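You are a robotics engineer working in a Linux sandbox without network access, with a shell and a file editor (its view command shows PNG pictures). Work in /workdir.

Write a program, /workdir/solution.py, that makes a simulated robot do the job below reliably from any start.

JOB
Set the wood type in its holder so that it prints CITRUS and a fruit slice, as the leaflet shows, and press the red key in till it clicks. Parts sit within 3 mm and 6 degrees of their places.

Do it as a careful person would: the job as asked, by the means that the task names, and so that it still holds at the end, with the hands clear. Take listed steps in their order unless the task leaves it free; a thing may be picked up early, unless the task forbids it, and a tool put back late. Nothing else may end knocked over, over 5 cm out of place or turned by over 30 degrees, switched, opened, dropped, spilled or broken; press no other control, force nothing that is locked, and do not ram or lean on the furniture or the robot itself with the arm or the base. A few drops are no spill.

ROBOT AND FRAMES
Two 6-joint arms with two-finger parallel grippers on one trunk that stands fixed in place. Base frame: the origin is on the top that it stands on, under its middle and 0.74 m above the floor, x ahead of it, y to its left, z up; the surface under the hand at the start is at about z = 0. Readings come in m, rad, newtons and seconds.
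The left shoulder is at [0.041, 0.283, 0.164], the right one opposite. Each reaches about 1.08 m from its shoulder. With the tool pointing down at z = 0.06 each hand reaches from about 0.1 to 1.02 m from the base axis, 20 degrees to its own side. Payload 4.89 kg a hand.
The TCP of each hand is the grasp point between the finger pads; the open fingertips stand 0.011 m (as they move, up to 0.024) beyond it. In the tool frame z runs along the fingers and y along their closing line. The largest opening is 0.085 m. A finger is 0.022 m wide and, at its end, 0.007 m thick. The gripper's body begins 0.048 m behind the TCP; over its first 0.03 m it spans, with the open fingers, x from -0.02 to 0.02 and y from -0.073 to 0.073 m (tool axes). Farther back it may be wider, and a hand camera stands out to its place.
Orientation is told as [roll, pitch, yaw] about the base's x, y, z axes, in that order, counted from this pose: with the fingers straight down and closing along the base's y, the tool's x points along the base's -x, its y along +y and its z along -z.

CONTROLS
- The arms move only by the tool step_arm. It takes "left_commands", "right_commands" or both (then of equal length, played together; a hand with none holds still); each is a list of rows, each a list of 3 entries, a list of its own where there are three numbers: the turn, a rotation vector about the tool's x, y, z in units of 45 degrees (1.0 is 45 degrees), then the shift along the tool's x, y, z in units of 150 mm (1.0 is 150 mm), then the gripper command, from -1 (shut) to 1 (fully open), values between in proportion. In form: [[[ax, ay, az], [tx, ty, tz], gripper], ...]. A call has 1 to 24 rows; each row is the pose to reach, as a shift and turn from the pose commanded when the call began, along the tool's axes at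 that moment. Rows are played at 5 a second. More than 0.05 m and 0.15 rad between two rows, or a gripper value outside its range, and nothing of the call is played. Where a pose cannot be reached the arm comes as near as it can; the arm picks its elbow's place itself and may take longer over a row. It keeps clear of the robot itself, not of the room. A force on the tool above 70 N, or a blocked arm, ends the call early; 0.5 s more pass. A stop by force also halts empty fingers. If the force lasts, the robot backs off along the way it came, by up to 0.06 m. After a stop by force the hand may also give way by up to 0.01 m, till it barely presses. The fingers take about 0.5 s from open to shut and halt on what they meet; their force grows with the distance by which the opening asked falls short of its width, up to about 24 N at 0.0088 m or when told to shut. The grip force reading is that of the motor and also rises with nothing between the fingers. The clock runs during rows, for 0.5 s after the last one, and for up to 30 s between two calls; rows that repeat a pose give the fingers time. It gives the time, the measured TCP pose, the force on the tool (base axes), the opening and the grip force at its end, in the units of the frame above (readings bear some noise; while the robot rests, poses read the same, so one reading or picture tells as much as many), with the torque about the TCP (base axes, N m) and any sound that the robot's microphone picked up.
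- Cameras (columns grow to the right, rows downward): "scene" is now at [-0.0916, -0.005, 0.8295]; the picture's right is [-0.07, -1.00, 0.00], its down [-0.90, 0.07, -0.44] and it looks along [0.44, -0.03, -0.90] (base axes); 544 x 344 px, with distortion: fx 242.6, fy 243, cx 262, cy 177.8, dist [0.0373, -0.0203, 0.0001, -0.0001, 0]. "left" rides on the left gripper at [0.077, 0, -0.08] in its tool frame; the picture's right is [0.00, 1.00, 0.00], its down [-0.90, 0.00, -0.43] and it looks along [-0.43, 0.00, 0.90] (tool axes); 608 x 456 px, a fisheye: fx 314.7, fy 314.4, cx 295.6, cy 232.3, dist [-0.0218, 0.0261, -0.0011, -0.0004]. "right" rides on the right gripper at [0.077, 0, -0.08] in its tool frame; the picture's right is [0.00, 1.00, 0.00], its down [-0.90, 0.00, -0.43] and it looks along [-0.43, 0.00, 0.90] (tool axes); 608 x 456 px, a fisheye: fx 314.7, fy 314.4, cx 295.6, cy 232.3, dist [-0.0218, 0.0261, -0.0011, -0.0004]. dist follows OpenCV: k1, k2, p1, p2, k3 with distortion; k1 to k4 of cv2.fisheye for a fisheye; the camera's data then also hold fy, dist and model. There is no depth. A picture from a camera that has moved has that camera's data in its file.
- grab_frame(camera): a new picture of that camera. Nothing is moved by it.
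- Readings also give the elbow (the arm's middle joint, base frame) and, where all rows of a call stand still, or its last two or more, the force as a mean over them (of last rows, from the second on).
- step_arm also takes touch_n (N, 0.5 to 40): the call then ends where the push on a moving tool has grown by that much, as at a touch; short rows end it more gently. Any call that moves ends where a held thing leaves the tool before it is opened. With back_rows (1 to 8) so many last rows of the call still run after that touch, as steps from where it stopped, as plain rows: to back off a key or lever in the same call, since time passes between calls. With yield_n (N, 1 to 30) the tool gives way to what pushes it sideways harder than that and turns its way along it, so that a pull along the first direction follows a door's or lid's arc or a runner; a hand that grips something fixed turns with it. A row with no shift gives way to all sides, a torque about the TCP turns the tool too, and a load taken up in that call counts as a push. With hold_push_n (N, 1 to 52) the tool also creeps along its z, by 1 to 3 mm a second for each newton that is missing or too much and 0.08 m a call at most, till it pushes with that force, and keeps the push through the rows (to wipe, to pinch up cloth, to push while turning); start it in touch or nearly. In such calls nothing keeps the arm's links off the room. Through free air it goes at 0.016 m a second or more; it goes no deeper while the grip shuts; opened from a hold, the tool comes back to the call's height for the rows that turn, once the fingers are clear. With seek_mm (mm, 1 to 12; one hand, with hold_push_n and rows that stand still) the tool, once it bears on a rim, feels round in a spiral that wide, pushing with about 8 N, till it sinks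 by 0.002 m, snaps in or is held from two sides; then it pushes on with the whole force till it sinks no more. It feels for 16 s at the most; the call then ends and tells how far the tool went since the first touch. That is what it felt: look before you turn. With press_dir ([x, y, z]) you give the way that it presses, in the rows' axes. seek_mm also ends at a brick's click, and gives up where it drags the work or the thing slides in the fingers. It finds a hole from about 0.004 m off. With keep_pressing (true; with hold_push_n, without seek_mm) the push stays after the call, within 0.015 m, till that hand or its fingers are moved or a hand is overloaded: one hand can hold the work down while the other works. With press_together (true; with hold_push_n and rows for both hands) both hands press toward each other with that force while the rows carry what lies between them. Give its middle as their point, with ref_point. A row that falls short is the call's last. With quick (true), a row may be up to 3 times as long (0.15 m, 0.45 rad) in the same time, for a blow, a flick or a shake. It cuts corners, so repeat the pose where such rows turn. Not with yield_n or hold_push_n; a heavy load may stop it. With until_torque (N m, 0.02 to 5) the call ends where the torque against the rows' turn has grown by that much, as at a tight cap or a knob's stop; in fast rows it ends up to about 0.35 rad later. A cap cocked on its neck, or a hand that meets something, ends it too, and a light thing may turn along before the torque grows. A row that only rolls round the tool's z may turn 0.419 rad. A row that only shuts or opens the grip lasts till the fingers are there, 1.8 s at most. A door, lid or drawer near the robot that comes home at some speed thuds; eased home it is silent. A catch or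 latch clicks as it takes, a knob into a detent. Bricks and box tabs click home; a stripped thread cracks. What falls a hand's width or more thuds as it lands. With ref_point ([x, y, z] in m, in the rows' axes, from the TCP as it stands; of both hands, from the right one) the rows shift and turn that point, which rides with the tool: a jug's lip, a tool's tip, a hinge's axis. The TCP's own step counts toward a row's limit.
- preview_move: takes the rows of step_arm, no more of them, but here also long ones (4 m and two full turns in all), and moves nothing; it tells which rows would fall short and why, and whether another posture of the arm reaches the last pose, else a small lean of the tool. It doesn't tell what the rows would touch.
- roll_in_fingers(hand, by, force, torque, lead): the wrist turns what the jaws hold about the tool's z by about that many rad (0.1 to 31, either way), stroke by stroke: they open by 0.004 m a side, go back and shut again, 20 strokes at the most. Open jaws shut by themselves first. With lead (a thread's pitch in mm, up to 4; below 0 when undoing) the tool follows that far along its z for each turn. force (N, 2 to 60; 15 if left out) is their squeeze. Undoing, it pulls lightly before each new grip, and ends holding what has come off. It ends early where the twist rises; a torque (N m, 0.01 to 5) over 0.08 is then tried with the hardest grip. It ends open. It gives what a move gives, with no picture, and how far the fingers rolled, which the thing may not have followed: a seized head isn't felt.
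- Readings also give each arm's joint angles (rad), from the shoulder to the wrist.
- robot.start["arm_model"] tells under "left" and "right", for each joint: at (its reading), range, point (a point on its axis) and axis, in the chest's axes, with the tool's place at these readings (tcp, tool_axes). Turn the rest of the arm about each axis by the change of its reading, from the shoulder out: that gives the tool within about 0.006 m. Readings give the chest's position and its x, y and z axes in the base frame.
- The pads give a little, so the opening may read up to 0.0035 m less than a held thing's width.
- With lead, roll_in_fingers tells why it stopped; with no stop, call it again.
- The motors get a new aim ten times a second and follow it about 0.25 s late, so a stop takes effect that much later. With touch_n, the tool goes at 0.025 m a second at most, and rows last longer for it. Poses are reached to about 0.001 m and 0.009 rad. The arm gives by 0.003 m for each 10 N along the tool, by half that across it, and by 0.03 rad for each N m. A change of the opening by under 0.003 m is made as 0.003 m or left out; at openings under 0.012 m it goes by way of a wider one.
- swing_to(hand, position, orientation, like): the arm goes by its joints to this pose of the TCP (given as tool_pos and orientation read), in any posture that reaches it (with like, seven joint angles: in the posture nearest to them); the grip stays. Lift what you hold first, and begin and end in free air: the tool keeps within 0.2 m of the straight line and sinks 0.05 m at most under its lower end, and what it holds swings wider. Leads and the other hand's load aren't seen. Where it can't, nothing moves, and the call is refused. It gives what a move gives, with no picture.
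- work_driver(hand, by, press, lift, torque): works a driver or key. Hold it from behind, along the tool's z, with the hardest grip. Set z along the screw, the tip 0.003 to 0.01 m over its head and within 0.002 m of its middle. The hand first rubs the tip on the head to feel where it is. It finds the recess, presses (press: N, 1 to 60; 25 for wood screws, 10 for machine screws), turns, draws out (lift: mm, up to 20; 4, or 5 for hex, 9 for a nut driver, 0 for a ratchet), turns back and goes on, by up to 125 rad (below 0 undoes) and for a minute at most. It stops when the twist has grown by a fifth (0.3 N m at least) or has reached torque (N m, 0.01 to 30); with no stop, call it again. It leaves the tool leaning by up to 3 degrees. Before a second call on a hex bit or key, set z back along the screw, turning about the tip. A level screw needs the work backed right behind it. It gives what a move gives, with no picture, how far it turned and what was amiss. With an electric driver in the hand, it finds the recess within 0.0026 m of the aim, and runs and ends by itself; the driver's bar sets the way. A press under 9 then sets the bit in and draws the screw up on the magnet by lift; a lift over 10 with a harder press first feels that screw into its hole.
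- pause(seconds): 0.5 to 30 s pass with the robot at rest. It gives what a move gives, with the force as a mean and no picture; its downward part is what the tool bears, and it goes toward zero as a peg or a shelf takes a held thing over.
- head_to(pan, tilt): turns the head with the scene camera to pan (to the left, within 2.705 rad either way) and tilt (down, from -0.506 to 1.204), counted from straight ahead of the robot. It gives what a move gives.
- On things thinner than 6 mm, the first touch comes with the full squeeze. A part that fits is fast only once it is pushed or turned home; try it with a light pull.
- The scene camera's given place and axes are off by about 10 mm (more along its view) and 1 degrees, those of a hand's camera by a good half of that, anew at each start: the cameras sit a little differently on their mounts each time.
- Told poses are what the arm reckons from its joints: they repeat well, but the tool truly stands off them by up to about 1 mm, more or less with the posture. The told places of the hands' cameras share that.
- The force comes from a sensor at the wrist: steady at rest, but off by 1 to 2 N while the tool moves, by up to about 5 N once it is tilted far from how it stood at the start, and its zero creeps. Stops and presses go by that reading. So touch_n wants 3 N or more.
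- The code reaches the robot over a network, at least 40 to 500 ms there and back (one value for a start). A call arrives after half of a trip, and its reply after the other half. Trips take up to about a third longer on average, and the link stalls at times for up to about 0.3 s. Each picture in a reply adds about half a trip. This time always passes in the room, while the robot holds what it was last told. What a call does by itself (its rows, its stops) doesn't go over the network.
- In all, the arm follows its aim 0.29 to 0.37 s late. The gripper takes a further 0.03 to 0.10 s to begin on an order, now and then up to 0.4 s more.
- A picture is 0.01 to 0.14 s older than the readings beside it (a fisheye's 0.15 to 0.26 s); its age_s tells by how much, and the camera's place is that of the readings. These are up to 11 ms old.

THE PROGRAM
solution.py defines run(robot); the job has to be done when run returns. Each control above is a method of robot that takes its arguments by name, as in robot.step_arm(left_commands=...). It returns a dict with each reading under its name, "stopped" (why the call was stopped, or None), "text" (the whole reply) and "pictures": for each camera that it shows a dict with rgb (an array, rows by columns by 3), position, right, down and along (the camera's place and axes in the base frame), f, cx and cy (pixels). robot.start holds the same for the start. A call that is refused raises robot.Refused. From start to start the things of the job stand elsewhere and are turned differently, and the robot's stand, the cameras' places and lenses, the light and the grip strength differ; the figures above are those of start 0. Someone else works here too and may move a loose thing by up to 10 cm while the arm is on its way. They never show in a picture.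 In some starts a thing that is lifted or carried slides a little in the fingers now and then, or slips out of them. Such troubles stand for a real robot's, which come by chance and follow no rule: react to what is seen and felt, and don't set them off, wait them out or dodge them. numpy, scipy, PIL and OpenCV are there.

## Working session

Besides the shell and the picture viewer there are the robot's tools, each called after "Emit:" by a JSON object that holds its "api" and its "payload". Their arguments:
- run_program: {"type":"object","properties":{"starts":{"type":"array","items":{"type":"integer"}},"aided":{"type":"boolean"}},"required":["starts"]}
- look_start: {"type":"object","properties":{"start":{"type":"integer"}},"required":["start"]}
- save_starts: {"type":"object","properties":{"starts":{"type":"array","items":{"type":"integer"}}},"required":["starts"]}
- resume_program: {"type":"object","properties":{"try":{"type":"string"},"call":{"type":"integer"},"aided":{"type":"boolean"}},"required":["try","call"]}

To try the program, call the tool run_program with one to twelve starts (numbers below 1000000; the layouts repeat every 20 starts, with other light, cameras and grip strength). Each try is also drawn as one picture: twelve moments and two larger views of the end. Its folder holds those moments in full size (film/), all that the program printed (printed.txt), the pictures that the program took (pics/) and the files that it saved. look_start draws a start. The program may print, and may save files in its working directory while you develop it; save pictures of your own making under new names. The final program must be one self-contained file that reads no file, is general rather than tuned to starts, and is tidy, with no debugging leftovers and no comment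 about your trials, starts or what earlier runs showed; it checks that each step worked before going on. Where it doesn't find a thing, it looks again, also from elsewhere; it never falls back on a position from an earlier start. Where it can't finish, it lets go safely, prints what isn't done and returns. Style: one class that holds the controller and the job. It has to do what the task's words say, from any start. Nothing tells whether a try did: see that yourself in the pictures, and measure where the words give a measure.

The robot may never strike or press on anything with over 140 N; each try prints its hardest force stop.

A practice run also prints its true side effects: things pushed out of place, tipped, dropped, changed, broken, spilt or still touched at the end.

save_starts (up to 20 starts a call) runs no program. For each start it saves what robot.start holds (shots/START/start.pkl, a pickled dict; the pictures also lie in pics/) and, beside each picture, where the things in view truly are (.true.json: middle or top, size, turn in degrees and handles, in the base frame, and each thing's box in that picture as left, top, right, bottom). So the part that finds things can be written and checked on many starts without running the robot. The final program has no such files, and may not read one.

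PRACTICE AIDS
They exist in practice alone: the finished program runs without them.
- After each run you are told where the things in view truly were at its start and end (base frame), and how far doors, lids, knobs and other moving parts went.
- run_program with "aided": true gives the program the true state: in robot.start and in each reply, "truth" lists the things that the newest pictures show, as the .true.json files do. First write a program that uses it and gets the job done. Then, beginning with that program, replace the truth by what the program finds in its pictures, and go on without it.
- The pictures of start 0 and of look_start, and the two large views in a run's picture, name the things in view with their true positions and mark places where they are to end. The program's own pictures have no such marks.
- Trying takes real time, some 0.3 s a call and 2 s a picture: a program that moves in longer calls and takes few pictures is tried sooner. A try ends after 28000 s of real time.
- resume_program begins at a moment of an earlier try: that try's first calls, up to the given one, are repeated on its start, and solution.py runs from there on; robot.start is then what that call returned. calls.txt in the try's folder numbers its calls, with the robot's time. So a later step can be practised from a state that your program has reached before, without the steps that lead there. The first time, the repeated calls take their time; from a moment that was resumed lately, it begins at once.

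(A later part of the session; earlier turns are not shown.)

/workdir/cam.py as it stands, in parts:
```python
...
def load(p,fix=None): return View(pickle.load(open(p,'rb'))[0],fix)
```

```bash
cd /workdir; ls -la; cat vis.py
```

```text
total 108
drwxr-xr-x  7 agent agent  4096 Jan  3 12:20 .
drwxr-xr-x 22 root  root   4096 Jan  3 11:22 ..
-rw-r--r--  1 agent agent  1739 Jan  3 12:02 cal1.py
-rw-r--r--  1 agent agent  1960 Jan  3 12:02 cam.py
-rw-r--r--  1 agent agent  1278 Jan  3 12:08 hard.txt
-rw-r--r--  1 agent agent  1400 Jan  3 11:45 lib.py
-rw-r--r--  1 agent agent  2169 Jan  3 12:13 lib2.py
-rw-r--r--  1 agent agent   520 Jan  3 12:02 m1.py
-rw-r--r--  1 agent agent  2577 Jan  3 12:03 m2.py
-rw-r--r--  1 agent agent   766 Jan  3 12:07 m3.py
drwxr-xr-x  2 agent agent  4096 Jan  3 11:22 pics
drwxr-xr-x 17 agent agent  4096 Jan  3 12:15 runs
drwxr-xr-x 22 agent agent  4096 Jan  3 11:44 shots
-rw-r--r--  1 agent agent  4533 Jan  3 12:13 solution.py
drwxr-xr-x  3 agent agent  4096 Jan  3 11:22 start0
-rw-r--r--  1 agent agent   629 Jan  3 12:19 t1.py
-rw-r--r--  1 agent agent   769 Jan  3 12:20 t2.py
-rw-r--r--  1 agent agent   510 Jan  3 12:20 truth.py
drwxr-xr-x  2 agent agent  4096 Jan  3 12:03 v
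-rw-r--r--  1 agent agent 21277 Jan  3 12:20 vis.py
"""Sets wood type in its holder so that it prints CITRUS and a fruit slice, and locks it with the key."""
import itertools
from types import SimpleNamespace as Record

import cv2
import numpy as np
from scipy import ndimage
from scipy.spatial.transform import Rotation

MM = 0.001
UP = np.array([0.0, 0.0, 1.0])

# A part's axes: x along the row, y toward the head of its letter, z toward its face.
WIDTH = {'C': 21, 'I': 13, 'T': 20, 'R': 22, 'U': 23, 'S': 19, 'slice': 30, 'key': 16, 'O': 24, 'E': 18}
ROW = ['C', 'I', 'T', 'R', 'U', 'S', 'slice', 'key']
FOLD = {'I': 2, 'S': 2, 'O': 2, 'key': 2, 'slice': 4}
RELIEF = 3 * MM

# The holder: half length, half width and height of each outline. Its x points to the robot's right.
PLINTH = np.array([120.5, 40.0, 17.0]) * MM
RIM = np.array([90.3, 22.1, 30.7]) * MM
MOUTH = np.array([83.6, 15.5, 30.7]) * MM
BED = 20.8 * MM


def turn(vector):
    return Rotation.from_rotvec(vector).as_matrix()


def wrap(angle):
    return (angle + np.pi) % (2 * np.pi) - np.pi


def unit(v):
    return v / (np.linalg.norm(v, axis=-1, keepdims=True) + 1e-12)


def heading(v):
    return np.arctan2(v[1], v[0])


def blur(image, sigma):
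    return cv2.GaussianBlur(image, (0, 0), sigma)


# ---------------------------------------------------------------- shapes

def arc(x, y, rx, ry, start, end):
    t = np.radians(np.linspace(start, end, 40))
    return np.c_[x + rx * np.cos(t), y + ry * np.sin(t)]


STROKES = {
    'C': [arc(0, 0, 6.6, 10, -130, 130)],
    'I': [[(0, -10), (0, 10)], [(-4.7, 10), (4.7, 10)], [(-4.7, -10), (4.7, -10)]],
    'T': [[(0, -12), (0, 10)], [(-8.2, 10), (8.2, 10)]],
    'R': [[(6.6, -12), (6.6, 12)], np.r_[[(6.6, 10)], arc(-1, 5, 5.2, 5, 90, 270), [(6.6, 0)]],
          [(-0.5, 0), (-6.8, -11)]],
    'U': [np.r_[[(-7, 12)], arc(0, -3, 7, 7, 180, 360), [(7, 12)]]],
    'S': [np.r_[arc(0, 5, 5.6, 5, 155, -90), arc(0, -5, 5.6, 5, 90, 335)[1:]]],
    'O': [arc(0, 0, 8, 10, 0, 200), arc(0, 0, 8, 10, 180, 380)],
    'E': [[(4.8, -12), (4.8, 12)], [(-6.8, 10), (6, 10)], [(-5, 0), (6, 0)], [(-6.8, -10), (6, -10)]],
}


def draw_face(name):
    """The raised, mirrored sign of a block, at ten pixels to the millimetre."""
    face = np.zeros((401, 401), np.uint8)
    if name == 'slice':
        cv2.circle(face, (200, 200), 125, 1, -1)
    for line in STROKES.get(name, []):
        line = np.array(line, float)
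        side = 2 * unit(np.gradient(line, axis=0))[:, ::-1] * [1, -1]
        cv2.fillPoly(face, [np.round(np.r_[line + side, (line - side)[::-1]] * 10 + 200).astype(np.int32)], 1)
    return face


def make_shape(name):
    """A part's box, and the outline of its sign as polygons and as points with normals."""
    half = np.array([WIDTH[name], 30, 20]) * MM / 2
    face = draw_face(name)
    loops, points, normals = [], [np.zeros((0, 2))], [np.zeros((0, 2))]
    for loop in cv2.findContours(face, cv2.RETR_LIST, cv2.CHAIN_APPROX_NONE)[0]:
        loops.append((cv2.approxPolyDP(loop, 2, True)[:, 0] - 200) * 0.1 * MM)
        loop = (loop[:, 0] - 200) * 0.1 * MM
        ahead, behind = unit(np.roll(loop, -10, 0) - loop), unit(loop - np.roll(loop, 10, 0))
        keep = ((ahead * behind).sum(1) > 0.88) & (np.arange(len(loop)) % 10 == 0)
        points.append(loop[keep])
        normals.append(unit(ahead + behind)[keep, ::-1] * [-1, 1])
    corners = np.array(list(itertools.product((-1, 1), repeat=3))) * half
    return Record(half=half, corners=corners, face=face, loops=loops,
                  points=np.concatenate(points), normals=np.concatenate(normals))


SHAPES = {name: make_shape(name) for name in WIDTH}


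def on_sign(shape, points):
    cell = np.clip(np.round(points[..., :2] / (0.1 * MM)).astype(int) + 200, 0, 400)
    return shape.face[cell[..., 1], cell[..., 0]] > 0


def body(name, R, p):
    return Record(name=name, R=np.array(R, float), p=np.array(p, float))


def corners_of(part):
    return SHAPES[part.name].corners @ part.R.T + part.p


def rest_height(name, R):
    """The height of a part's middle over a level surface that it lies on."""
    relief = RELIEF if name != 'key' and R[2, 2] < -0.9 else 0
    return np.abs(R[2]) @ SHAPES[name].half + relief


# ---------------------------------------------------------------- pictures

def make_shot(picture, mount):
    """A hand camera's picture with its geometry, and with colours taken against the table's grey."""
    rgb = picture['rgb'].astype(np.float32)
    pixels = rgb[::4, ::4].reshape(-1, 3)
    pixels = pixels[(pixels.min(1) > 70) & (pixels.max(1) < 240)]
    tint = np.log(pixels[:, ::2] / pixels[:, 1:2])
    mode = np.zeros(2)
    for reach in (0.2, 0.1, 0.05, 0.05):
        near = np.abs(tint - mode).max(1) < reach
        mode = np.median(tint[near], axis=0) if near.any() else mode
    level = np.median(pixels[near, 1]) if near.any() else 150.0
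    red, green, blue = cv2.split(rgb / (level * np.exp([mode[0], 0, mode[1]])).astype(np.float32))
    glare = np.clip((rgb[..., 0] - 240) / 12, 0, 1)
    warm = (red - blue) * (1 + 0.6 * glare)
    u, _, vt = np.linalg.svd(np.array([picture['right'], picture['down'], picture['along']], float).T)
    shot = Record(told=(u @ vt, np.array(picture['position'], float)), dist=np.array(picture['dist'], float),
                  f=np.array([picture['f'], picture['fy']]), c=np.array([picture['cx'], picture['cy']]),
                  size=np.array(rgb.shape[1::-1]), rgb=rgb, blinds=[],
                  light=blur((red + green) / 2, 0.6), warm=blur(warm, 0.6), red=blur(red - green, 0.6),
                  blue=blur(blue, 0.6), glare=glare)
    set_mount(shot, mount)
    return shot


def set_mount(shot, mount):
    """Corrects the camera's told pose by a shift and a turn in its own axes."""
    R, p = shot.told
    shot.R, shot.p = R @ turn(mount[3:]), p + R @ mount[:3]


def project(shot, points):
    q = (points - shot.p) @ shot.R
    r = np.hypot(q[..., 0], q[..., 1]) + 1e-12
    t = np.minimum(np.arctan2(r, q[..., 2]), 1.5)
    stretch = t * np.polyval(np.r_[shot.dist[::-1], 1], t * t) / r
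    return q[..., :2] * stretch[..., None] * shot.f + shot.c


def in_frame(shot, pixels, margin=4):
    inside = (pixels > margin).all(-1) & (pixels < shot.size - 1 - margin).all(-1)
    return inside & (np.linalg.norm((pixels - shot.c) / shot.f, axis=-1) < 1.0)


def sample(image, pixels, how=cv2.INTER_LINEAR):
    pixels = pixels.astype(np.float32)
    return cv2.remap(image, pixels[..., 0], pixels[..., 1], how)


def crosses_box(start, ends, R, p, half):
    """Whether the lines from start to ends pass through a box."""
    a, d = (start - p) @ R, (ends - start) @ R
    d = np.where(np.abs(d) < 1e-9, 1e-9, d)
    near, far = (-half - a) / d, (half - a) / d
    enter, leave = np.minimum(near, far).max(-1), np.maximum(near, far).min(-1)
    return (enter < leave) & (enter < 1) & (leave > 0)


def in_sight(shot, points, blinds=()):
    seen = in_frame(shot, project(shot, points))
    for box in [*shot.blinds, *blinds]:
        seen &= ~crosses_box(shot.p, points, *box)
    return seen


def level_grid(low, high, step, z):
    x, y = np.meshgrid(np.arange(low[0], high[0], step), np.arange(low[1], high[1], step), indexing='ij')
    return np.stack([x, y, np.full_like(x, z)], -1)


# ---------------------------------------------------------------- fitting edges
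# An edge is (channel, points, tangents, falls), in the body's axes; the channel drops toward falls.

def part_edges(part, shot):
    shape = SHAPES[part.name]
    eye, half = (shot.p - part.p) @ part.R, shape.half
    colour, radius = ('red', MM) if part.name == 'key' else ('warm', 0.5 * MM)
    edges = []
    for k, si, sj in itertools.product(range(3), (-1, 1), (-1, 1)):
        a, b, tangent = si * np.eye(3)[(k + 1) % 3], sj * np.eye(3)[(k + 2) % 3], np.eye(3)[k]
        middle = (a + b) * half
        view = unit(eye - middle)
        points = middle - radius * (a + b) + np.arange(1.5 * MM - half[k], half[k] - MM, MM)[:, None] * tangent
        if (view @ a > 0) != (view @ b > 0):
            falls = unit(np.cross(view, tangent))
            falls *= np.sign(falls @ (a + b))
            channel, points = colour, points + radius * falls
        elif min(view @ a, view @ b) > 0.15 and abs(part.R[2] @ (a - b)) > 0.6 and part.name != 'key':
            falls = (b - a) * np.sign(part.R[2] @ (a - b))
            channel, points = 'light', points + radius * unit(a + b)
        else:
            continue
        points = points[~behind_sign(shape, eye, points, unit(falls))]
        edges.append((channel, points, np.tile(tangent, (len(points), 1)), np.tile(falls, (len(points), 1))))
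    if shape.loops and unit(eye - half * UP)[2] > 0.3:
        normals = np.c_[shape.normals, np.zeros(len(shape.normals))]
        facing = normals @ eye > 0
        points = np.c_[shape.points, half[2] + np.where(facing, 0, RELIEF)]
        beside = points + 0.8 * MM * normals
        ground = eye + (beside - eye) * ((half[2] - eye[2]) / (beside[:, 2:] - eye[2]))
        keep = (np.abs(ground[:, :2]) < half[:2]).all(1) & ~behind_sign(shape, eye, beside, 0 * UP)
        edges.append(('light', points[keep], np.cross(normals, UP)[keep], -normals[keep]))
    return edges


def behind_sign(shape, eye, points, across):
    """Whether the sight lines to points, or just beside them, meet the raised sign."""
    hit = np.zeros(len(points), bool)
    for z, side in itertools.product(shape.half[2] + np.array([0, 0.5, 1]) * RELIEF, (-0.7 * MM, 0.7 * MM)):
        aim = points + side * across
        share = (z - eye[2]) / (aim[:, 2:] - eye[2] + 1e-9)
        hit |= on_sign(shape, eye + (aim - eye) * share) & (share[:, 0] > 0) & (aim[:, 2] < shape.half[2] + RELIEF + MM)
    return hit


def holder_edges(holder, shot):
    eye = (shot.p - holder.p) @ holder.R
    edges = []
    for size, k, side in itertools.product((PLINTH, RIM, MOUTH), (0, 1), (-1, 1)):
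        out, tangent = side * np.eye(3)[k], np.eye(3)[1 - k]
        points = size * (out + UP) + np.arange(4 * MM - size[1 - k], size[1 - k] - 3 * MM, 3 * MM)[:, None] * tangent
        facing = unit(eye - points) @ out
        if size is MOUTH:
            channel, falls, keep = 'light', -out, facing < -0.1
        elif size is RIM:
            channel, falls, keep = 'light', out, (facing < 0) | (facing > 0.1)
        else:
            channel, falls = 'warm', out
            keep = (facing < 0) & ~crosses_box(eye, points, np.eye(3), np.zeros(3), RIM + 2 * MM)
        edges.append((channel, points[keep], np.tile(tangent, (keep.sum(), 1)), np.tile(falls, (keep.sum(), 1))))
    return edges


def match_edges(shot, thing, edges, reach, blinds):
    """Looks across each edge for the step in the picture. Gives points, pixels, normals and how many were sought."""
    found, sought = [np.zeros((0, 7))], 0
    steps = np.arange(-reach - 0.75, reach + 0.8, 0.25)
    for channel, points, tangents, falls in edges:
        world = points @ thing.R.T + thing.p
        seen = in_sight(shot, world, blinds)
        if not seen.any():
            continue
        points, world, tangents, falls = points[seen], world[seen], tangents[seen], falls[seen]
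        pixels = project(shot, world)
        along = unit(project(shot, world + 1e-4 * tangents @ thing.R.T) - pixels)
        across = along[:, ::-1] * [1, -1]
        across *= np.sign(((project(shot, world + 1e-4 * falls @ thing.R.T) - pixels) * across).sum(1))[:, None]
        lines = pixels[:, None] + steps[:, None] * across[:, None]
        profile = sum(sample(getattr(shot, channel), lines + s * along[:, None], cv2.INTER_CUBIC) for s in (-0.7, 0.7)) / 2
        drop = profile[:, :-4] - profile[:, 4:]
        before, peak, after = drop[:, :-2], drop[:, 1:-1], drop[:, 2:]
        merit = np.where((peak >= before) & (peak > after), peak, 0) * np.exp(-0.5 * (steps[3:-3] / reach) ** 2)
        rows, best = np.arange(len(points)), merit.argmax(1)
        before, peak, after = before[rows, best], peak[rows, best], after[rows, best]
        offset = steps[3:-3][best] + 0.125 * (before - after) / np.minimum(before - 2 * peak + after, -1e-9)
        found.append(np.c_[points, pixels + offset[:, None] * across, across][merit.max(1) > 0.03])
        sought += len(points)
    found = np.concatenate(found)
    return found[:, :3], found[:, 3:5], found[:, 5:], sought


def align(shots, place, spread, edges_of, reaches, blinds=()):
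    """Finds the parameters, expected near zero within spread, for which place puts a body on its edges in the shots.

    Gives the body, the parameters and the share of its edges that were found where they belong."""
    spread = np.array(spread, float)
    x = np.zeros(len(spread))
    for reach in reaches:
        thing = place(x)
        matches = [match_edges(shot, thing, edges_of(thing, shot), reach, blinds) for shot in shots]

        def misses(x):
            thing = place(x)
            return np.concatenate([((project(shot, points @ thing.R.T + thing.p) - pixels) * across).sum(1)
                                   for shot, (points, pixels, across, _) in zip(shots, matches)])

        for _ in range(4):
            miss = misses(x)
            slopes = np.array([(misses(x + 1e-3 * step) - miss) / 1e-3 for step in np.diag(spread)])
            weighted = slopes / (1 + (miss / (0.3 + 0.15 * reach)) ** 2)
            x = x - spread * np.linalg.solve(weighted @ slopes.T + 4 * np.eye(len(x)), weighted @ miss + 4 * x / spread)
    support = (np.abs(misses(x)) < 0.8).sum() / max(20, sum(match[3] for match in matches))
    return place(x), x, support


def nudged(thing, shift, twist):
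    return body(thing.name, turn(twist) @ thing.R, thing.p + shift)


def fit_standing(shots, thing, reaches=(3, 2, 1.5), blinds=(), spread=(3 * MM, 3 * MM, 0.1)):
    """Refines the place and heading of a thing that keeps its height."""
    edges_of = holder_edges if thing.name == 'holder' else part_edges
    thing, _, support = align(shots, lambda x: nudged(thing, [x[0], x[1], 0], x[2] * UP), spread, edges_of, reaches, blinds)
    thing.support = support
    return thing


# ---------------------------------------------------------------- the holder

def spot_holder(shot):
    """The holder, with its name plate toward the robot, if the picture shows the whole of it."""
    step, half = 3 * MM, 48
    grid = level_grid((-0.05, -0.5), (0.62, 0.5), step, 0.024)
    pixels = project(shot, grid)
    brown = np.clip(sample(np.maximum(shot.warm, shot.glare), pixels) / 0.18, 0, 1)
    brass = np.clip(sample(shot.light + shot.warm / 2, pixels) - 0.8, 0, 0.7)
    cells = level_grid((-half * step,) * 2, ((half + 0.5) * step,) * 2, step, 0)
    best = (0, None)
    for yaw in np.radians(np.arange(-177, 0, 3)):
        local = np.abs(cells @ turn(yaw * UP))[..., :2]
        outer, inner = [(local < size[:2]).all(-1).astype(np.float32) for size in (PLINTH, RIM)]
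        ring = (local < PLINTH[:2] + 0.02).all(-1) - outer

        def contrast(image, plus, minus):
            return cv2.filter2D(image, -1, plus / plus.sum() - minus / minus.sum(), borderType=cv2.BORDER_CONSTANT)

        score = contrast(brown, outer, ring) + contrast(brass, inner, outer - inner)
        if score.max() > best[0]:
            best = (score.max(), body('holder', turn(yaw * UP), grid.reshape(-1, 3)[score.argmax()] * [1, 1, 0]))
    if best[0] < 0.8:
        return None
    holder, _, support = align([shot], lambda x: nudged(best[1], x[:3], x[3] * UP), [5 * MM, 5 * MM, 8 * MM, 0.05],
                               holder_edges, (6, 4, 2, 2))
    ends = np.array(list(itertools.product((-1, 1), (-1, 1), (1,)))) * PLINTH @ holder.R.T + holder.p
    holder.support = support
    return holder if support > 0.6 and in_frame(shot, project(shot, ends)).all() else None


def calibrate(shots, holder):
    """The camera's mounting and the holder's place, from pictures of the holder taken with different turns."""
    mount = np.zeros(6)
    for count in range(1, len(shots) + 1):
        for reaches in ((9, 6, 4), (3, 2, 1.5)):
            def place(x):
                for shot in shots:
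                    set_mount(shot, mount + x[3:])
                return nudged(holder, [x[0], x[1], 0], x[2] * UP)

            holder, x, support = align(shots[:count], place, [5 * MM] * 2 + [0.03] + [5 * MM] * 3 + [0.01] * 3,
                                       holder_edges, reaches)
            mount = mount + x[3:]
    holder.support = support
    return mount, holder


def holder_boxes(holder, margin=0.0):
    return [(holder.R, holder.p, size + margin) for size in (PLINTH, RIM)]


# ---------------------------------------------------------------- recognising parts

def portrait(shot, centre, reach):
    """The pixels of a square patch, a millimetre to the cell, that faces the camera at centre."""
    along = unit(centre - shot.p)
    right = unit(np.cross(shot.R[:, 1], along))
    frame = np.c_[right, np.cross(along, right), along]
    steps = (np.arange(2 * reach) + 0.5 - reach) * MM
    points = centre + steps[None, :, None] * frame[:, 0] + steps[:, None, None] * frame[:, 1]
    return frame, points, project(shot, points)


def render(part, eye, frame, centre, reach):
    """A part as portrait shows it: 1 for bare wood or the key's red, 0 for the sign and the background."""
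    shape = SHAPES[part.name]
    A, b = part.R.T @ frame, (part.p - eye) @ frame
    scale = 3 * np.linalg.norm(centre - eye) / MM

    def flat(points):
        q = points @ A + b
        return np.round((q[:, :2] / q[:, 2:] * scale + 3 * reach - 0.5) * 8).astype(np.int32)

    canvas = np.zeros((6 * reach, 6 * reach), np.uint8)
    cv2.fillConvexPoly(canvas, cv2.convexHull(flat(shape.corners)), 255, shift=3)
    if shape.loops and (eye - part.p) @ part.R[:, 2] > shape.half[2]:
        for z in shape.half[2] + np.array([0, 0.5, 1]) * RELIEF:
            cv2.fillPoly(canvas, [flat(np.c_[loop, np.full(len(loop), z)]) for loop in shape.loops], 0, shift=3)
    return cv2.resize(canvas, (2 * reach, 2 * reach), interpolation=cv2.INTER_AREA).astype(np.float32) / 255


def likeness(shot, holder, centre, poses, slack):
    """For each pose, how well it matches the picture near centre, and the shift that it needs."""
    reach = 24
    frame, points, pixels = portrait(shot, centre, reach + slack)
    patch = np.clip(sample(shot.red if poses[0].name == 'key' else shot.warm, pixels), -0.1, 0.55)
    smear = max(0.8, np.linalg.norm(centre - shot.p) / shot.f[0] / MM)
    models = np.array([blur(render(pose, shot.p, frame, centre, reach), smear).ravel() for pose in poses])
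    windows = np.lib.stride_tricks.sliding_window_view(patch, (2 * reach, 2 * reach)).reshape(-1, models.shape[1])
    scores = unit(models - models.mean(1, keepdims=True)) @ unit(windows - windows.mean(1, keepdims=True)).T
    row, column = np.divmod(scores.argmax(1), 2 * slack + 1)
    return scores.max(1), np.c_[column - slack, row - slack] * MM @ frame[:, :2].T


def seeds(shot, holder, low, high):
    """Places on the table where the picture shows a patch of wood or red of about a part's size."""
    grid = level_grid(low, high, 2 * MM, 0.014)
    pixels = project(shot, grid)
    mask = (sample(shot.warm, pixels) > 0.22) & in_sight(shot, grid, holder_boxes(holder, 1.5 * MM))
    mask = cv2.morphologyEx(mask.astype(np.uint8), cv2.MORPH_CLOSE, cv2.getStructuringElement(cv2.MORPH_ELLIPSE, (5, 5)))
    mask = ndimage.binary_fill_holes(mask).astype(np.float32)
    blob = blur(mask, 4) - blur(mask, 10)
    peaks = (blob == ndimage.maximum_filter(blob, 11)) & (blob > 0.17)
    redness = blur(sample(shot.red, pixels), 2) / (blur(sample(shot.warm, pixels), 2) + 0.05)
    return list(zip(grid[peaks], redness[peaks] > 0.75))


def resting_poses(name, centre, lying):
    """The ways a part can stand at centre: face up, or else on each of its other sides."""
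    if name == 'key':
        tips = [(0, 0, 0), (0, 1, 0)] + ([(1, 0, 0)] if lying else [])
    else:
        tips = [(0, 0, 0)] + ([(0, 1, 0), (0, -1, 0), (1, 0, 0), (-1, 0, 0), (0, 2, 0)] if lying else [])
    for tip in tips:
        R = turn(np.array(tip) * np.pi / 2)
        fold = FOLD.get(name, 1) if name == 'key' or not any(tip) else 1
        for yaw in np.radians(np.arange(0, 360 / fold, 10)):
            yield body(name, turn(yaw * UP) @ R, [centre[0], centre[1], rest_height(name, R)])


def recognise(shot, holder, centre, names, lying=False):
    """The part among names that best explains the picture near centre, with a score of up to 1."""
    poses = [pose for name in names for pose in resting_poses(name, centre, lying)]
    scores, shifts = likeness(shot, holder, centre, poses, 7)
    fits = []
    for k in np.argsort(-scores)[:12]:
        guess = poses[k]
        if len(fits) == 4 or scores[k] < max(0.45, scores.max() - 0.1):
            break
        if any(fit.name == guess.name and np.trace(fit.R.T @ guess.R) > 2.8 for fit in fits):
            continue
        ray = guess.p + shifts[k] - shot.p
        guess.p = shot.p + ray * (guess.p[2] - shot.p[2]) / ray[2]
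        fit = fit_standing([shot], guess, blinds=holder_boxes(holder))
        fit.score = likeness(shot, holder, fit.p, [fit], 0)[0][0]
        fits.append(fit)
    fits.sort(key=lambda fit: -fit.score - 0.2 * fit.support)
    return fits
```

```bash
cd /workdir; cat lib2.py; cat t2.py; cat truth.py; cat hard.txt; cat cam.py; cat solution.py
```

```text
import numpy as np, cv2, pickle, time
from scipy.spatial.transform import Rotation as Rot
DOWN = np.diag([-1.0, 1.0, -1.0])
SIDE = {'left':1,'right':-1}
def axes(pose): return Rot.from_euler('xyz',pose[3:]).as_matrix() @ DOWN
def wrap(a): return (a+np.pi)%(2*np.pi)-np.pi
class Arm:
    def __init__(s, robot):
        s.robot=robot; s.last=robot.start; s.grip={'left':1.0,'right':1.0}
        s.aim={h:np.r_[s.last[h+'_tool_pos'],s.last[h+'_orientation']] for h in SIDE}
    def pose(s,h):
        p=np.r_[s.last[h+'_tool_pos'],s.last[h+'_orientation']]
        p[5]=s.aim[h][5]+wrap(p[5]-s.aim[h][5]); return p
    def rows(s,h,poses):
        a=s.aim[h]; A=axes(a)
        return [[(Rot.from_matrix(A.T@axes(p)).as_rotvec()/(np.pi/4)).tolist(),(A.T@(p[:3]-a[:3])/0.15).tolist(),s.grip[h]] for p in poses]
    def move(s,h,*goals,step=0.04,settle=2,**kw):
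        path=[]; a=s.aim[h]
        for g in goals:
            g=np.array(g,float); d=g-a
            n=max(1,int(np.ceil(max(np.linalg.norm(d[:3])/step,np.linalg.norm(d[3:])/0.12))))
            path+=[a+d*k/n for k in range(1,n+1)]; a=g
        path+=[a]*settle
        while path:
            s.last=s.robot.step_arm(**{h+'_commands':s.rows(h,path[:24])},**kw)
            s.aim[h]=path[:24][-1]; path=path[24:]
            if s.last['stopped']: s.aim[h]=s.pose(h); break
        print(h,'move',np.round(a,3),'err',np.round((s.pose(h)-a)*1000,1),s.last['stopped'],s.last['clock'],s.last[h+'_joint angles'])
        if np.abs(s.pose(h)-a).max()>0.012: print(s.last['text'])
        return s.last
    def grab(s,c,name=None):
        r=s.robot.grab_frame(camera=c)
        pic=r['pictures'][c]
        if name:
            pickle.dump((pic,{k:v for k,v in r.items() if k!='pictures'}),open(name+'.pkl','wb'))
        return pic
    def arc(s,h,t):
        g=SIDE[h]
        return np.array([0.06+0.42*np.cos(t)+0.134*np.sin(t), g*(0.42+0.42*np.sin(t)-0.134*np.cos(t)),0.40,0,0,g*t])
    def park(s,h):
        up=s.aim[h].copy(); up[2]=0.40
        s.move(h,up,*[s.arc(h,t) for t in np.linspace(0,2.5,11)],settle=0)
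    def unpark(s,h):
        s.move(h,*[s.arc(h,t) for t in np.linspace(2.5,0,11)],settle=0)
from vis import *
from truth import truth
import pickle,sys,time
for s in (15,4,8,9,12,13,2,17):
  for h in ('right','left'):
    t0=time.time()
    shots=[make_shot(pickle.load(open('runs/008_start%d/s_%s%d.pkl'%(s,h,k),'rb'))[0],np.zeros(6)) for k in range(6)]
    hs=[spot_holder(sh) for sh in shots]
    print(s,h,[None if x is None else (np.round(x.p*1000).astype(int).tolist(),round(np.degrees(heading(x.R[:,0]))),round(float(x.support),2)) for x in hs],round(time.time()-t0,1))
    good=[k for k in range(6) if hs[k] is not None]
    H=hs[good[0]]; H.p[2]=0
    mount,H=calibrate([shots[k] for k in good],H)
    print('   ',np.round(mount*1000,1),np.round(H.p*1000,1),round(H.support,2))
    pickle.dump((mount,H),open('runs/008_start%d/cal_%s.pkl'%(s,h),'wb'))
import json,re,glob,numpy as np
def nm(n):
    if n=='locking key': return 'key'
    if n=='fruit slice block': return 'slice'
    m=re.match(r'letter (.) block',n); return m[1].upper() if m else None
def truth(s):
    T={}
    for c in ['scene','left','right']:
        for t in json.load(open(f'/workdir/shots/{s%20}/pics/000_{c}.true.json'))['things']:
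            if nm(t['name']): T[nm(t['name'])]=(np.array(t['centre'][:2]),t['yaw'])
    if s%20==4: T['key']=(np.array([0.148,-0.302]),-174)
    return T
[(1, 'c b', 0.167, -0.061, 162.0), (2, 'fru', 0.183, 0.304, -36.0), (2, 'loc', 0.131, -0.084, -79.0), (3, 'u b', 0.127, 0.017, 67.0), (3, 's b', 0.182, 0.245, 100.0), (4, 'i b', 0.235, -0.294, 169.0), (4, 't b', 0.161, -0.236, -108.0), (5, 'r b', 0.133, -0.016, -117.0), (5, 'fru', 0.244, 0.259, -105.0), (5, 'loc', 0.181, -0.268, -180.0), (6, 'i b', 0.163, 0.042, 152.0), (7, 'c b', 0.162, 0.049, 144.0), (7, 'u b', 0.14, -0.01, 180.0), (7, 's b', 0.235, 0.253, 72.0), (8, 't b', 0.048, -0.21, -40.0), (8, 'r b', 0.127, -0.019, -151.0), (8, 'fru', 0.087, -0.137, 28.0), (8, 'loc', 0.103, -0.243, 75.0), (9, 'i b', 0.122, 0.062, 80.0), (9, 'r b', 0.04, 0.209, 40.0), (10, 't b', 0.137, -0.022, 109.0), (10, 's b', 0.127, 0.05, -152.0), (11, 'fru', 0.153, -0.109, -38.0), (12, 'c b', 0.216, 0.286, -12.0), (12, 'i b', 0.145, 0.032, 23.0), (12, 's b', 0.064, 0.116, 49.0), (13, 'i b', 0.018, -0.087, 71.0), (13, 'u b', 0.133, -0.033, -166.0), (13, 'loc', 0.253, -0.29, 117.0), (15, 'c b', 0.061, -0.086, 4.0), (15, 'i b', 0.303, -0.33, -56.0), (15, 't b', 0.124, -0.163, -99.0), (15, 'u b', 0.166, -0.368, 118.0), (16, 's b', 0.127, 0.139, 95.0), (17, 's b', 0.263, 0.307, -94.0), (18, 'c b', 0.123, 0.198, 93.0), (18, 'loc', 0.203, -0.299, 92.0), (19, 's b', 0.099, -0.025, 1.0)]import numpy as np, cv2, pickle
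from scipy.spatial.transform import Rotation as Rot
class View:
    def __init__(s,pic,fix=None):
        s.pic=pic; s.rgb=pic['rgb']
        A=np.array([pic['right'],pic['down'],pic['along']],float).T
        u,_,vt=np.linalg.svd(A); s.R0=u@vt; s.p0=np.array(pic['position'],float)
        s.f=np.array([pic['f'],pic['fy']]); s.c=np.array([pic['cx'],pic['cy']]); s.k=np.array(pic['dist'],float)
        s.fish=pic['model']=='fisheye'
        s.set(np.zeros(6) if fix is None else fix)
    def set(s,fix):
        s.p=s.p0+s.R0@fix[:3]; s.R=s.R0@Rot.from_rotvec(fix[3:6]).as_matrix()
    def project(s,P):
        q=(np.asarray(P,float)-s.p)@s.R
        if s.fish:
            r=np.hypot(q[...,0],q[...,1])+1e-12; t=np.arctan2(r,q[...,2]); t2=t*t; k=s.k
            g=t*(1+t2*(k[0]+t2*(k[1]+t2*(k[2]+t2*k[3]))))/r
            return q[...,:2]*g[...,None]*s.f+s.c
        x=q[...,:2]/q[...,2:]; r2=(x**2).sum(-1,keepdims=True); k=s.k
        return x*(1+r2*(k[0]+r2*k[1]))*s.f+s.c
    def ray(s,uv):
        x=(np.asarray(uv,float)-s.c)/s.f; rd=np.linalg.norm(x,axis=-1)+1e-12; t=rd.copy(); k=s.k
        for _ in range(8):
            t2=t*t
            t=rd/(1+t2*(k[0]+t2*(k[1]+t2*(k[2]+t2*k[3])))) if s.fish else rd/(1+t2*(k[0]+t2*k[1]))
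        if not s.fish: t=np.arctan(t)
        q=np.concatenate([x/rd[...,None]*np.sin(t)[...,None],np.cos(t)[...,None]],-1)
        return q@s.R.T
    def onplane(s,uv,z):
        d=s.ray(uv); return s.p+d*((z-s.p[2])/d[...,2])[...,None]
    def ortho(s,c,yaw,z,w,h,res):
        xs=(np.arange(int(round(w/res)))+0.5)*res-w/2; ys=h/2-(np.arange(int(round(h/res)))+0.5)*res
        X,Y=np.meshgrid(xs,ys); ca,sa=np.cos(yaw),np.sin(yaw)
        P=np.stack([c[0]+ca*X-sa*Y,c[1]+sa*X+ca*Y,np.full_like(X,z)],-1)
        uv=s.project(P).astype(np.float32)
        return cv2.remap(s.rgb,uv[...,0],uv[...,1],cv2.INTER_CUBIC)
def load(p,fix=None): return View(pickle.load(open(p,'rb'))[0],fix)
import numpy as np, cv2, pickle, time
from scipy.spatial.transform import Rotation as Rot
DOWN = np.diag([-1.0, 1.0, -1.0])
SIDE = {'left':1,'right':-1}
def axes(pose): return Rot.from_euler('xyz',pose[3:]).as_matrix() @ DOWN
def wrap(a): return (a+np.pi)%(2*np.pi)-np.pi
class Arm:
    def __init__(s, robot):
        s.robot=robot; s.last=robot.start; s.grip={'left':1.0,'right':1.0}
        s.aim={h:np.r_[s.last[h+'_tool_pos'],s.last[h+'_orientation']] for h in SIDE}
    def pose(s,h):
        p=np.r_[s.last[h+'_tool_pos'],s.last[h+'_orientation']]
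        p[5]=s.aim[h][5]+wrap(p[5]-s.aim[h][5]); return p
    def rows(s,h,poses):
        a=s.aim[h]; A=axes(a)
        return [[(Rot.from_matrix(A.T@axes(p)).as_rotvec()/(np.pi/4)).tolist(),(A.T@(p[:3]-a[:3])/0.15).tolist(),s.grip[h]] for p in poses]
    def move(s,h,*goals,step=0.04,settle=2,**kw):
        path=[]; a=s.aim[h]
        for g in goals:
            g=np.array(g,float); d=g-a
            n=max(1,int(np.ceil(max(np.linalg.norm(d[:3])/step,np.linalg.norm(d[3:])/0.12))))
            path+=[a+d*k/n for k in range(1,n+1)]; a=g
        path+=[a]*settle
        while path:
            s.last=s.robot.step_arm(**{h+'_commands':s.rows(h,path[:24])},**kw)
            s.aim[h]=path[:24][-1]; path=path[24:]
            if s.last['stopped']: s.aim[h]=s.pose(h); break
        print(h,'move',np.round(a,3),'err',np.round((s.pose(h)-a)*1000,1),s.last['stopped'],s.last['clock'],s.last[h+'_joint angles'])
        if np.abs(s.pose(h)-a).max()>0.012: print(s.last['text'])
        return s.last
    def grab(s,c,name=None):
        r=s.robot.grab_frame(camera=c)
        pic=r['pictures'][c]
        if name:
            pickle.dump((pic,{k:v for k,v in r.items() if k!='pictures'}),open(name+'.pkl','wb'))
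        return pic
    def arc(s,h,t):
        g=SIDE[h]
        return np.array([0.06+0.42*np.cos(t)+0.134*np.sin(t), g*(0.42+0.42*np.sin(t)-0.134*np.cos(t)),0.40,0,0,g*t])
    def park(s,h):
        up=s.aim[h].copy(); up[2]=0.40
        s.move(h,up,*[s.arc(h,t) for t in np.linspace(0,2.5,11)],settle=0)
    def unpark(s,h):
        s.move(h,*[s.arc(h,t) for t in np.linspace(2.5,0,11)],settle=0)
HARD=[(1, 'c b', 0.167, -0.061, 162.0), (2, 'fru', 0.183, 0.304, -36.0), (2, 'loc', 0.131, -0.084, -79.0), (3, 'u b', 0.127, 0.017, 67.0), (3, 's b', 0.182, 0.245, 100.0), (4, 'i b', 0.235, -0.294, 169.0), (4, 't b', 0.161, -0.236, -108.0), (5, 'r b', 0.133, -0.016, -117.0), (5, 'fru', 0.244, 0.259, -105.0), (5, 'loc', 0.181, -0.268, -180.0), (6, 'i b', 0.163, 0.042, 152.0), (7, 'c b', 0.162, 0.049, 144.0), (7, 'u b', 0.14, -0.01, 180.0), (7, 's b', 0.235, 0.253, 72.0), (8, 't b', 0.048, -0.21, -40.0), (8, 'r b', 0.127, -0.019, -151.0), (8, 'fru', 0.087, -0.137, 28.0), (8, 'loc', 0.103, -0.243, 75.0), (9, 'i b', 0.122, 0.062, 80.0), (9, 'r b', 0.04, 0.209, 40.0), (10, 't b', 0.137, -0.022, 109.0), (10, 's b', 0.127, 0.05, -152.0), (11, 'fru', 0.153, -0.109, -38.0), (12, 'c b', 0.216, 0.286, -12.0), (12, 'i b', 0.145, 0.032, 23.0), (12, 's b', 0.064, 0.116, 49.0), (13, 'i b', 0.018, -0.087, 71.0), (13, 'u b', 0.133, -0.033, -166.0), (13, 'loc', 0.253, -0.29, 117.0), (15, 'c b', 0.061, -0.086, 4.0), (15, 'i b', 0.303, -0.33, -56.0), (15, 't b', 0.124, -0.163, -99.0), (15, 'u b', 0.166, -0.368, 118.0), (16, 's b', 0.127, 0.139, 95.0), (17, 's b', 0.263, 0.307, -94.0), (18, 'c b', 0.123, 0.198, 93.0), (18, 'loc', 0.203, -0.299, 92.0), (19, 's b', 0.099, -0.025, 1.0)]
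def run(robot):
    a=Arm(robot)
    t0=time.time()
    for h in SIDE:
        up=a.aim[h].copy(); up[2]=0.40; a.move(h,up,a.arc(h,0),settle=0)
    k=0
    for h,o in (('right','left'),('left','right')):
        a.park(o)
        g=SIDE[h]
        a.move(h,[0.39,g*0.24,0.4,0,0.25,0])
        for x,y in ((0.39,0.24),(0.39,0),(0.39,-0.22),(0.22,-0.2),(0.22,0),(0.24,0.19)):
            a.move(h,[x,g*y,0.2,0,0.25,0]); a.grab(h,'s_%s%d'%(h,k%6)); k+=1
        if abs(robot.start['left_tool_pos'][0]-0.4749)<0.002:
          a.grip[h]=0.1
          a.move(h,[0.3,0,0.2,0,0,0])
          for s,n,x,y,yaw in HARD:
            for f in (0,1):
                c=g*(-1.0); w=wrap(np.radians(yaw)+f*np.pi-c)+c
                path=np.array([[0.3,0,0.2,0,0,w/2],[0.25,y*0.5,0.15,0,0,w],[x,y,0.1,0,0,w],[x,y,0.036,0,0,w]])
                print(h,s,n,x,y,round(np.degrees(w)),robot.preview_move(**{h+'_commands':a.rows(h,path)})['text'].replace('\n',' | '))
          a.grip[h]=1
        a.move(h,[0.39,g*0.24,0.4,0,0,0])
        if h=='right': a.unpark(o)
    print('real',time.time()-t0)
```

View /workdir/start0/pics/000_scene.png

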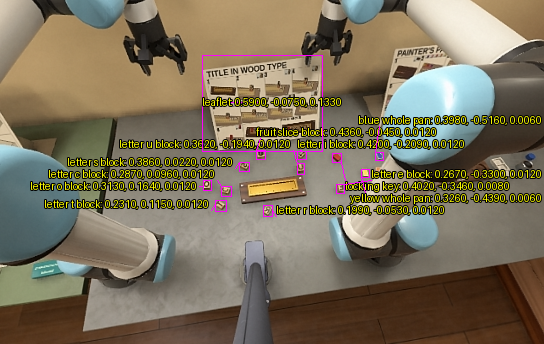

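```bash
cd /workdir; cat > m4.py <<'E'
import pickle,cv2,numpy as np,sys
s=sys.argv[1]; h=sys.argv[2]
ims=[pickle.load(open('runs/008_start%s/s_%s%d.pkl'%(s,h,k),'rb'))[0]['rgb'] for k in range(6)]
cv2.imwrite('v/a.png',np.vstack([np.hstack(ims[:3]),np.hstack(ims[3:])])[...,::-1])
E
python3 m4.py 12 right; ls runs; python3 -c "
import json
print(json.dumps(json.load(open('shots/0/pics/000_scene.true.json')))[:3000])"
```

```text
002_start1
003_start0
004_start0
005_start0
006_start15
007_start4
007_start9
008_start12
008_start13
008_start15
008_start17
008_start2
008_start4
008_start8
008_start9
{"time_s": 0.0, "things": [{"name": "letter c block", "centre": [0.287, 0.096, 0.012], "size": [0.021, 0.03, 0.023], "yaw": 159.0, "tilt": 0, "foot_top_z": [0.0, 0.023], "box": [221, 186, 231, 196]}, {"name": "letter i block", "centre": [0.42, -0.209, 0.012], "size": [0.013, 0.03, 0.023], "yaw": 40.0, "tilt": 0, "foot_top_z": [0.0, 0.023], "box": [297, 151, 306, 159]}, {"name": "letter t block", "centre": [0.231, 0.115, 0.012], "size": [0.02, 0.03, 0.023], "yaw": -38.0, "tilt": 0, "foot_top_z": [0.0, 0.023], "box": [215, 200, 226, 211]}, {"name": "letter r block", "centre": [0.199, -0.053, 0.012], "size": [0.022, 0.03, 0.023], "yaw": -125.0, "tilt": 0, "foot_top_z": [0.0, 0.023], "box": [263, 205, 272, 216]}, {"name": "letter u block", "centre": [0.362, -0.194, 0.012], "size": [0.023, 0.03, 0.023], "yaw": -86.0, "tilt": 0, "foot_top_z": [0.0, 0.023], "box": [297, 163, 304, 174]}, {"name": "letter s block", "centre": [0.386, 0.022, 0.012], "size": [0.019, 0.03, 0.023], "yaw": 147.0, "tilt": 0, "foot_top_z": [0.0, 0.023], "box": [239, 162, 249, 171]}, {"name": "fruit slice block", "centre": [0.436, -0.045, 0.012], "size": [0.03, 0.03, 0.023], "yaw": 94.0, "tilt": 0, "foot_top_z":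 [0.0, 0.023], "box": [256, 150, 265, 159]}, {"name": "locking key", "centre": [0.402, -0.346, 0.008], "size": [0.016, 0.03, 0.02], "yaw": 130.0, "tilt": 90, "foot_top_z": [0.0, 0.016], "box": [332, 153, 341, 162]}, {"name": "leaflet", "centre": [0.59, -0.075, 0.133], "size": [0.42, 0.193, 0.265], "yaw": -84.0, "tilt": 0, "foot_top_z": [0.0, 0.265], "box": [202, 55, 322, 151]}, {"name": "letter o block", "centre": [0.313, 0.164, 0.012], "size": [0.024, 0.03, 0.023], "yaw": -91.0, "tilt": 0, "foot_top_z": [0.0, 0.023], "box": [203, 180, 211, 190]}, {"name": "blue whole pan", "centre": [0.398, -0.516, 0.006], "size": [0.019, 0.03, 0.012], "yaw": -79.0, "tilt": 0, "foot_top_z": [0.0, 0.012], "box": [375, 152, 383, 160]}, {"name": "yellow whole pan", "centre": [0.326, -0.439, 0.006], "size": [0.019, 0.03, 0.012], "yaw": -94.0, "tilt": 0, "foot_top_z": [0.0, 0.012], "box": [361, 169, 369, 177]}, {"name": "letter e block", "centre": [0.267, -0.33, 0.012], "size": [0.018, 0.03, 0.023], "yaw": -93.0, "tilt": 0, "foot_top_z": [0.0, 0.023], "box": [336, 184, 344, 193]}]}
```

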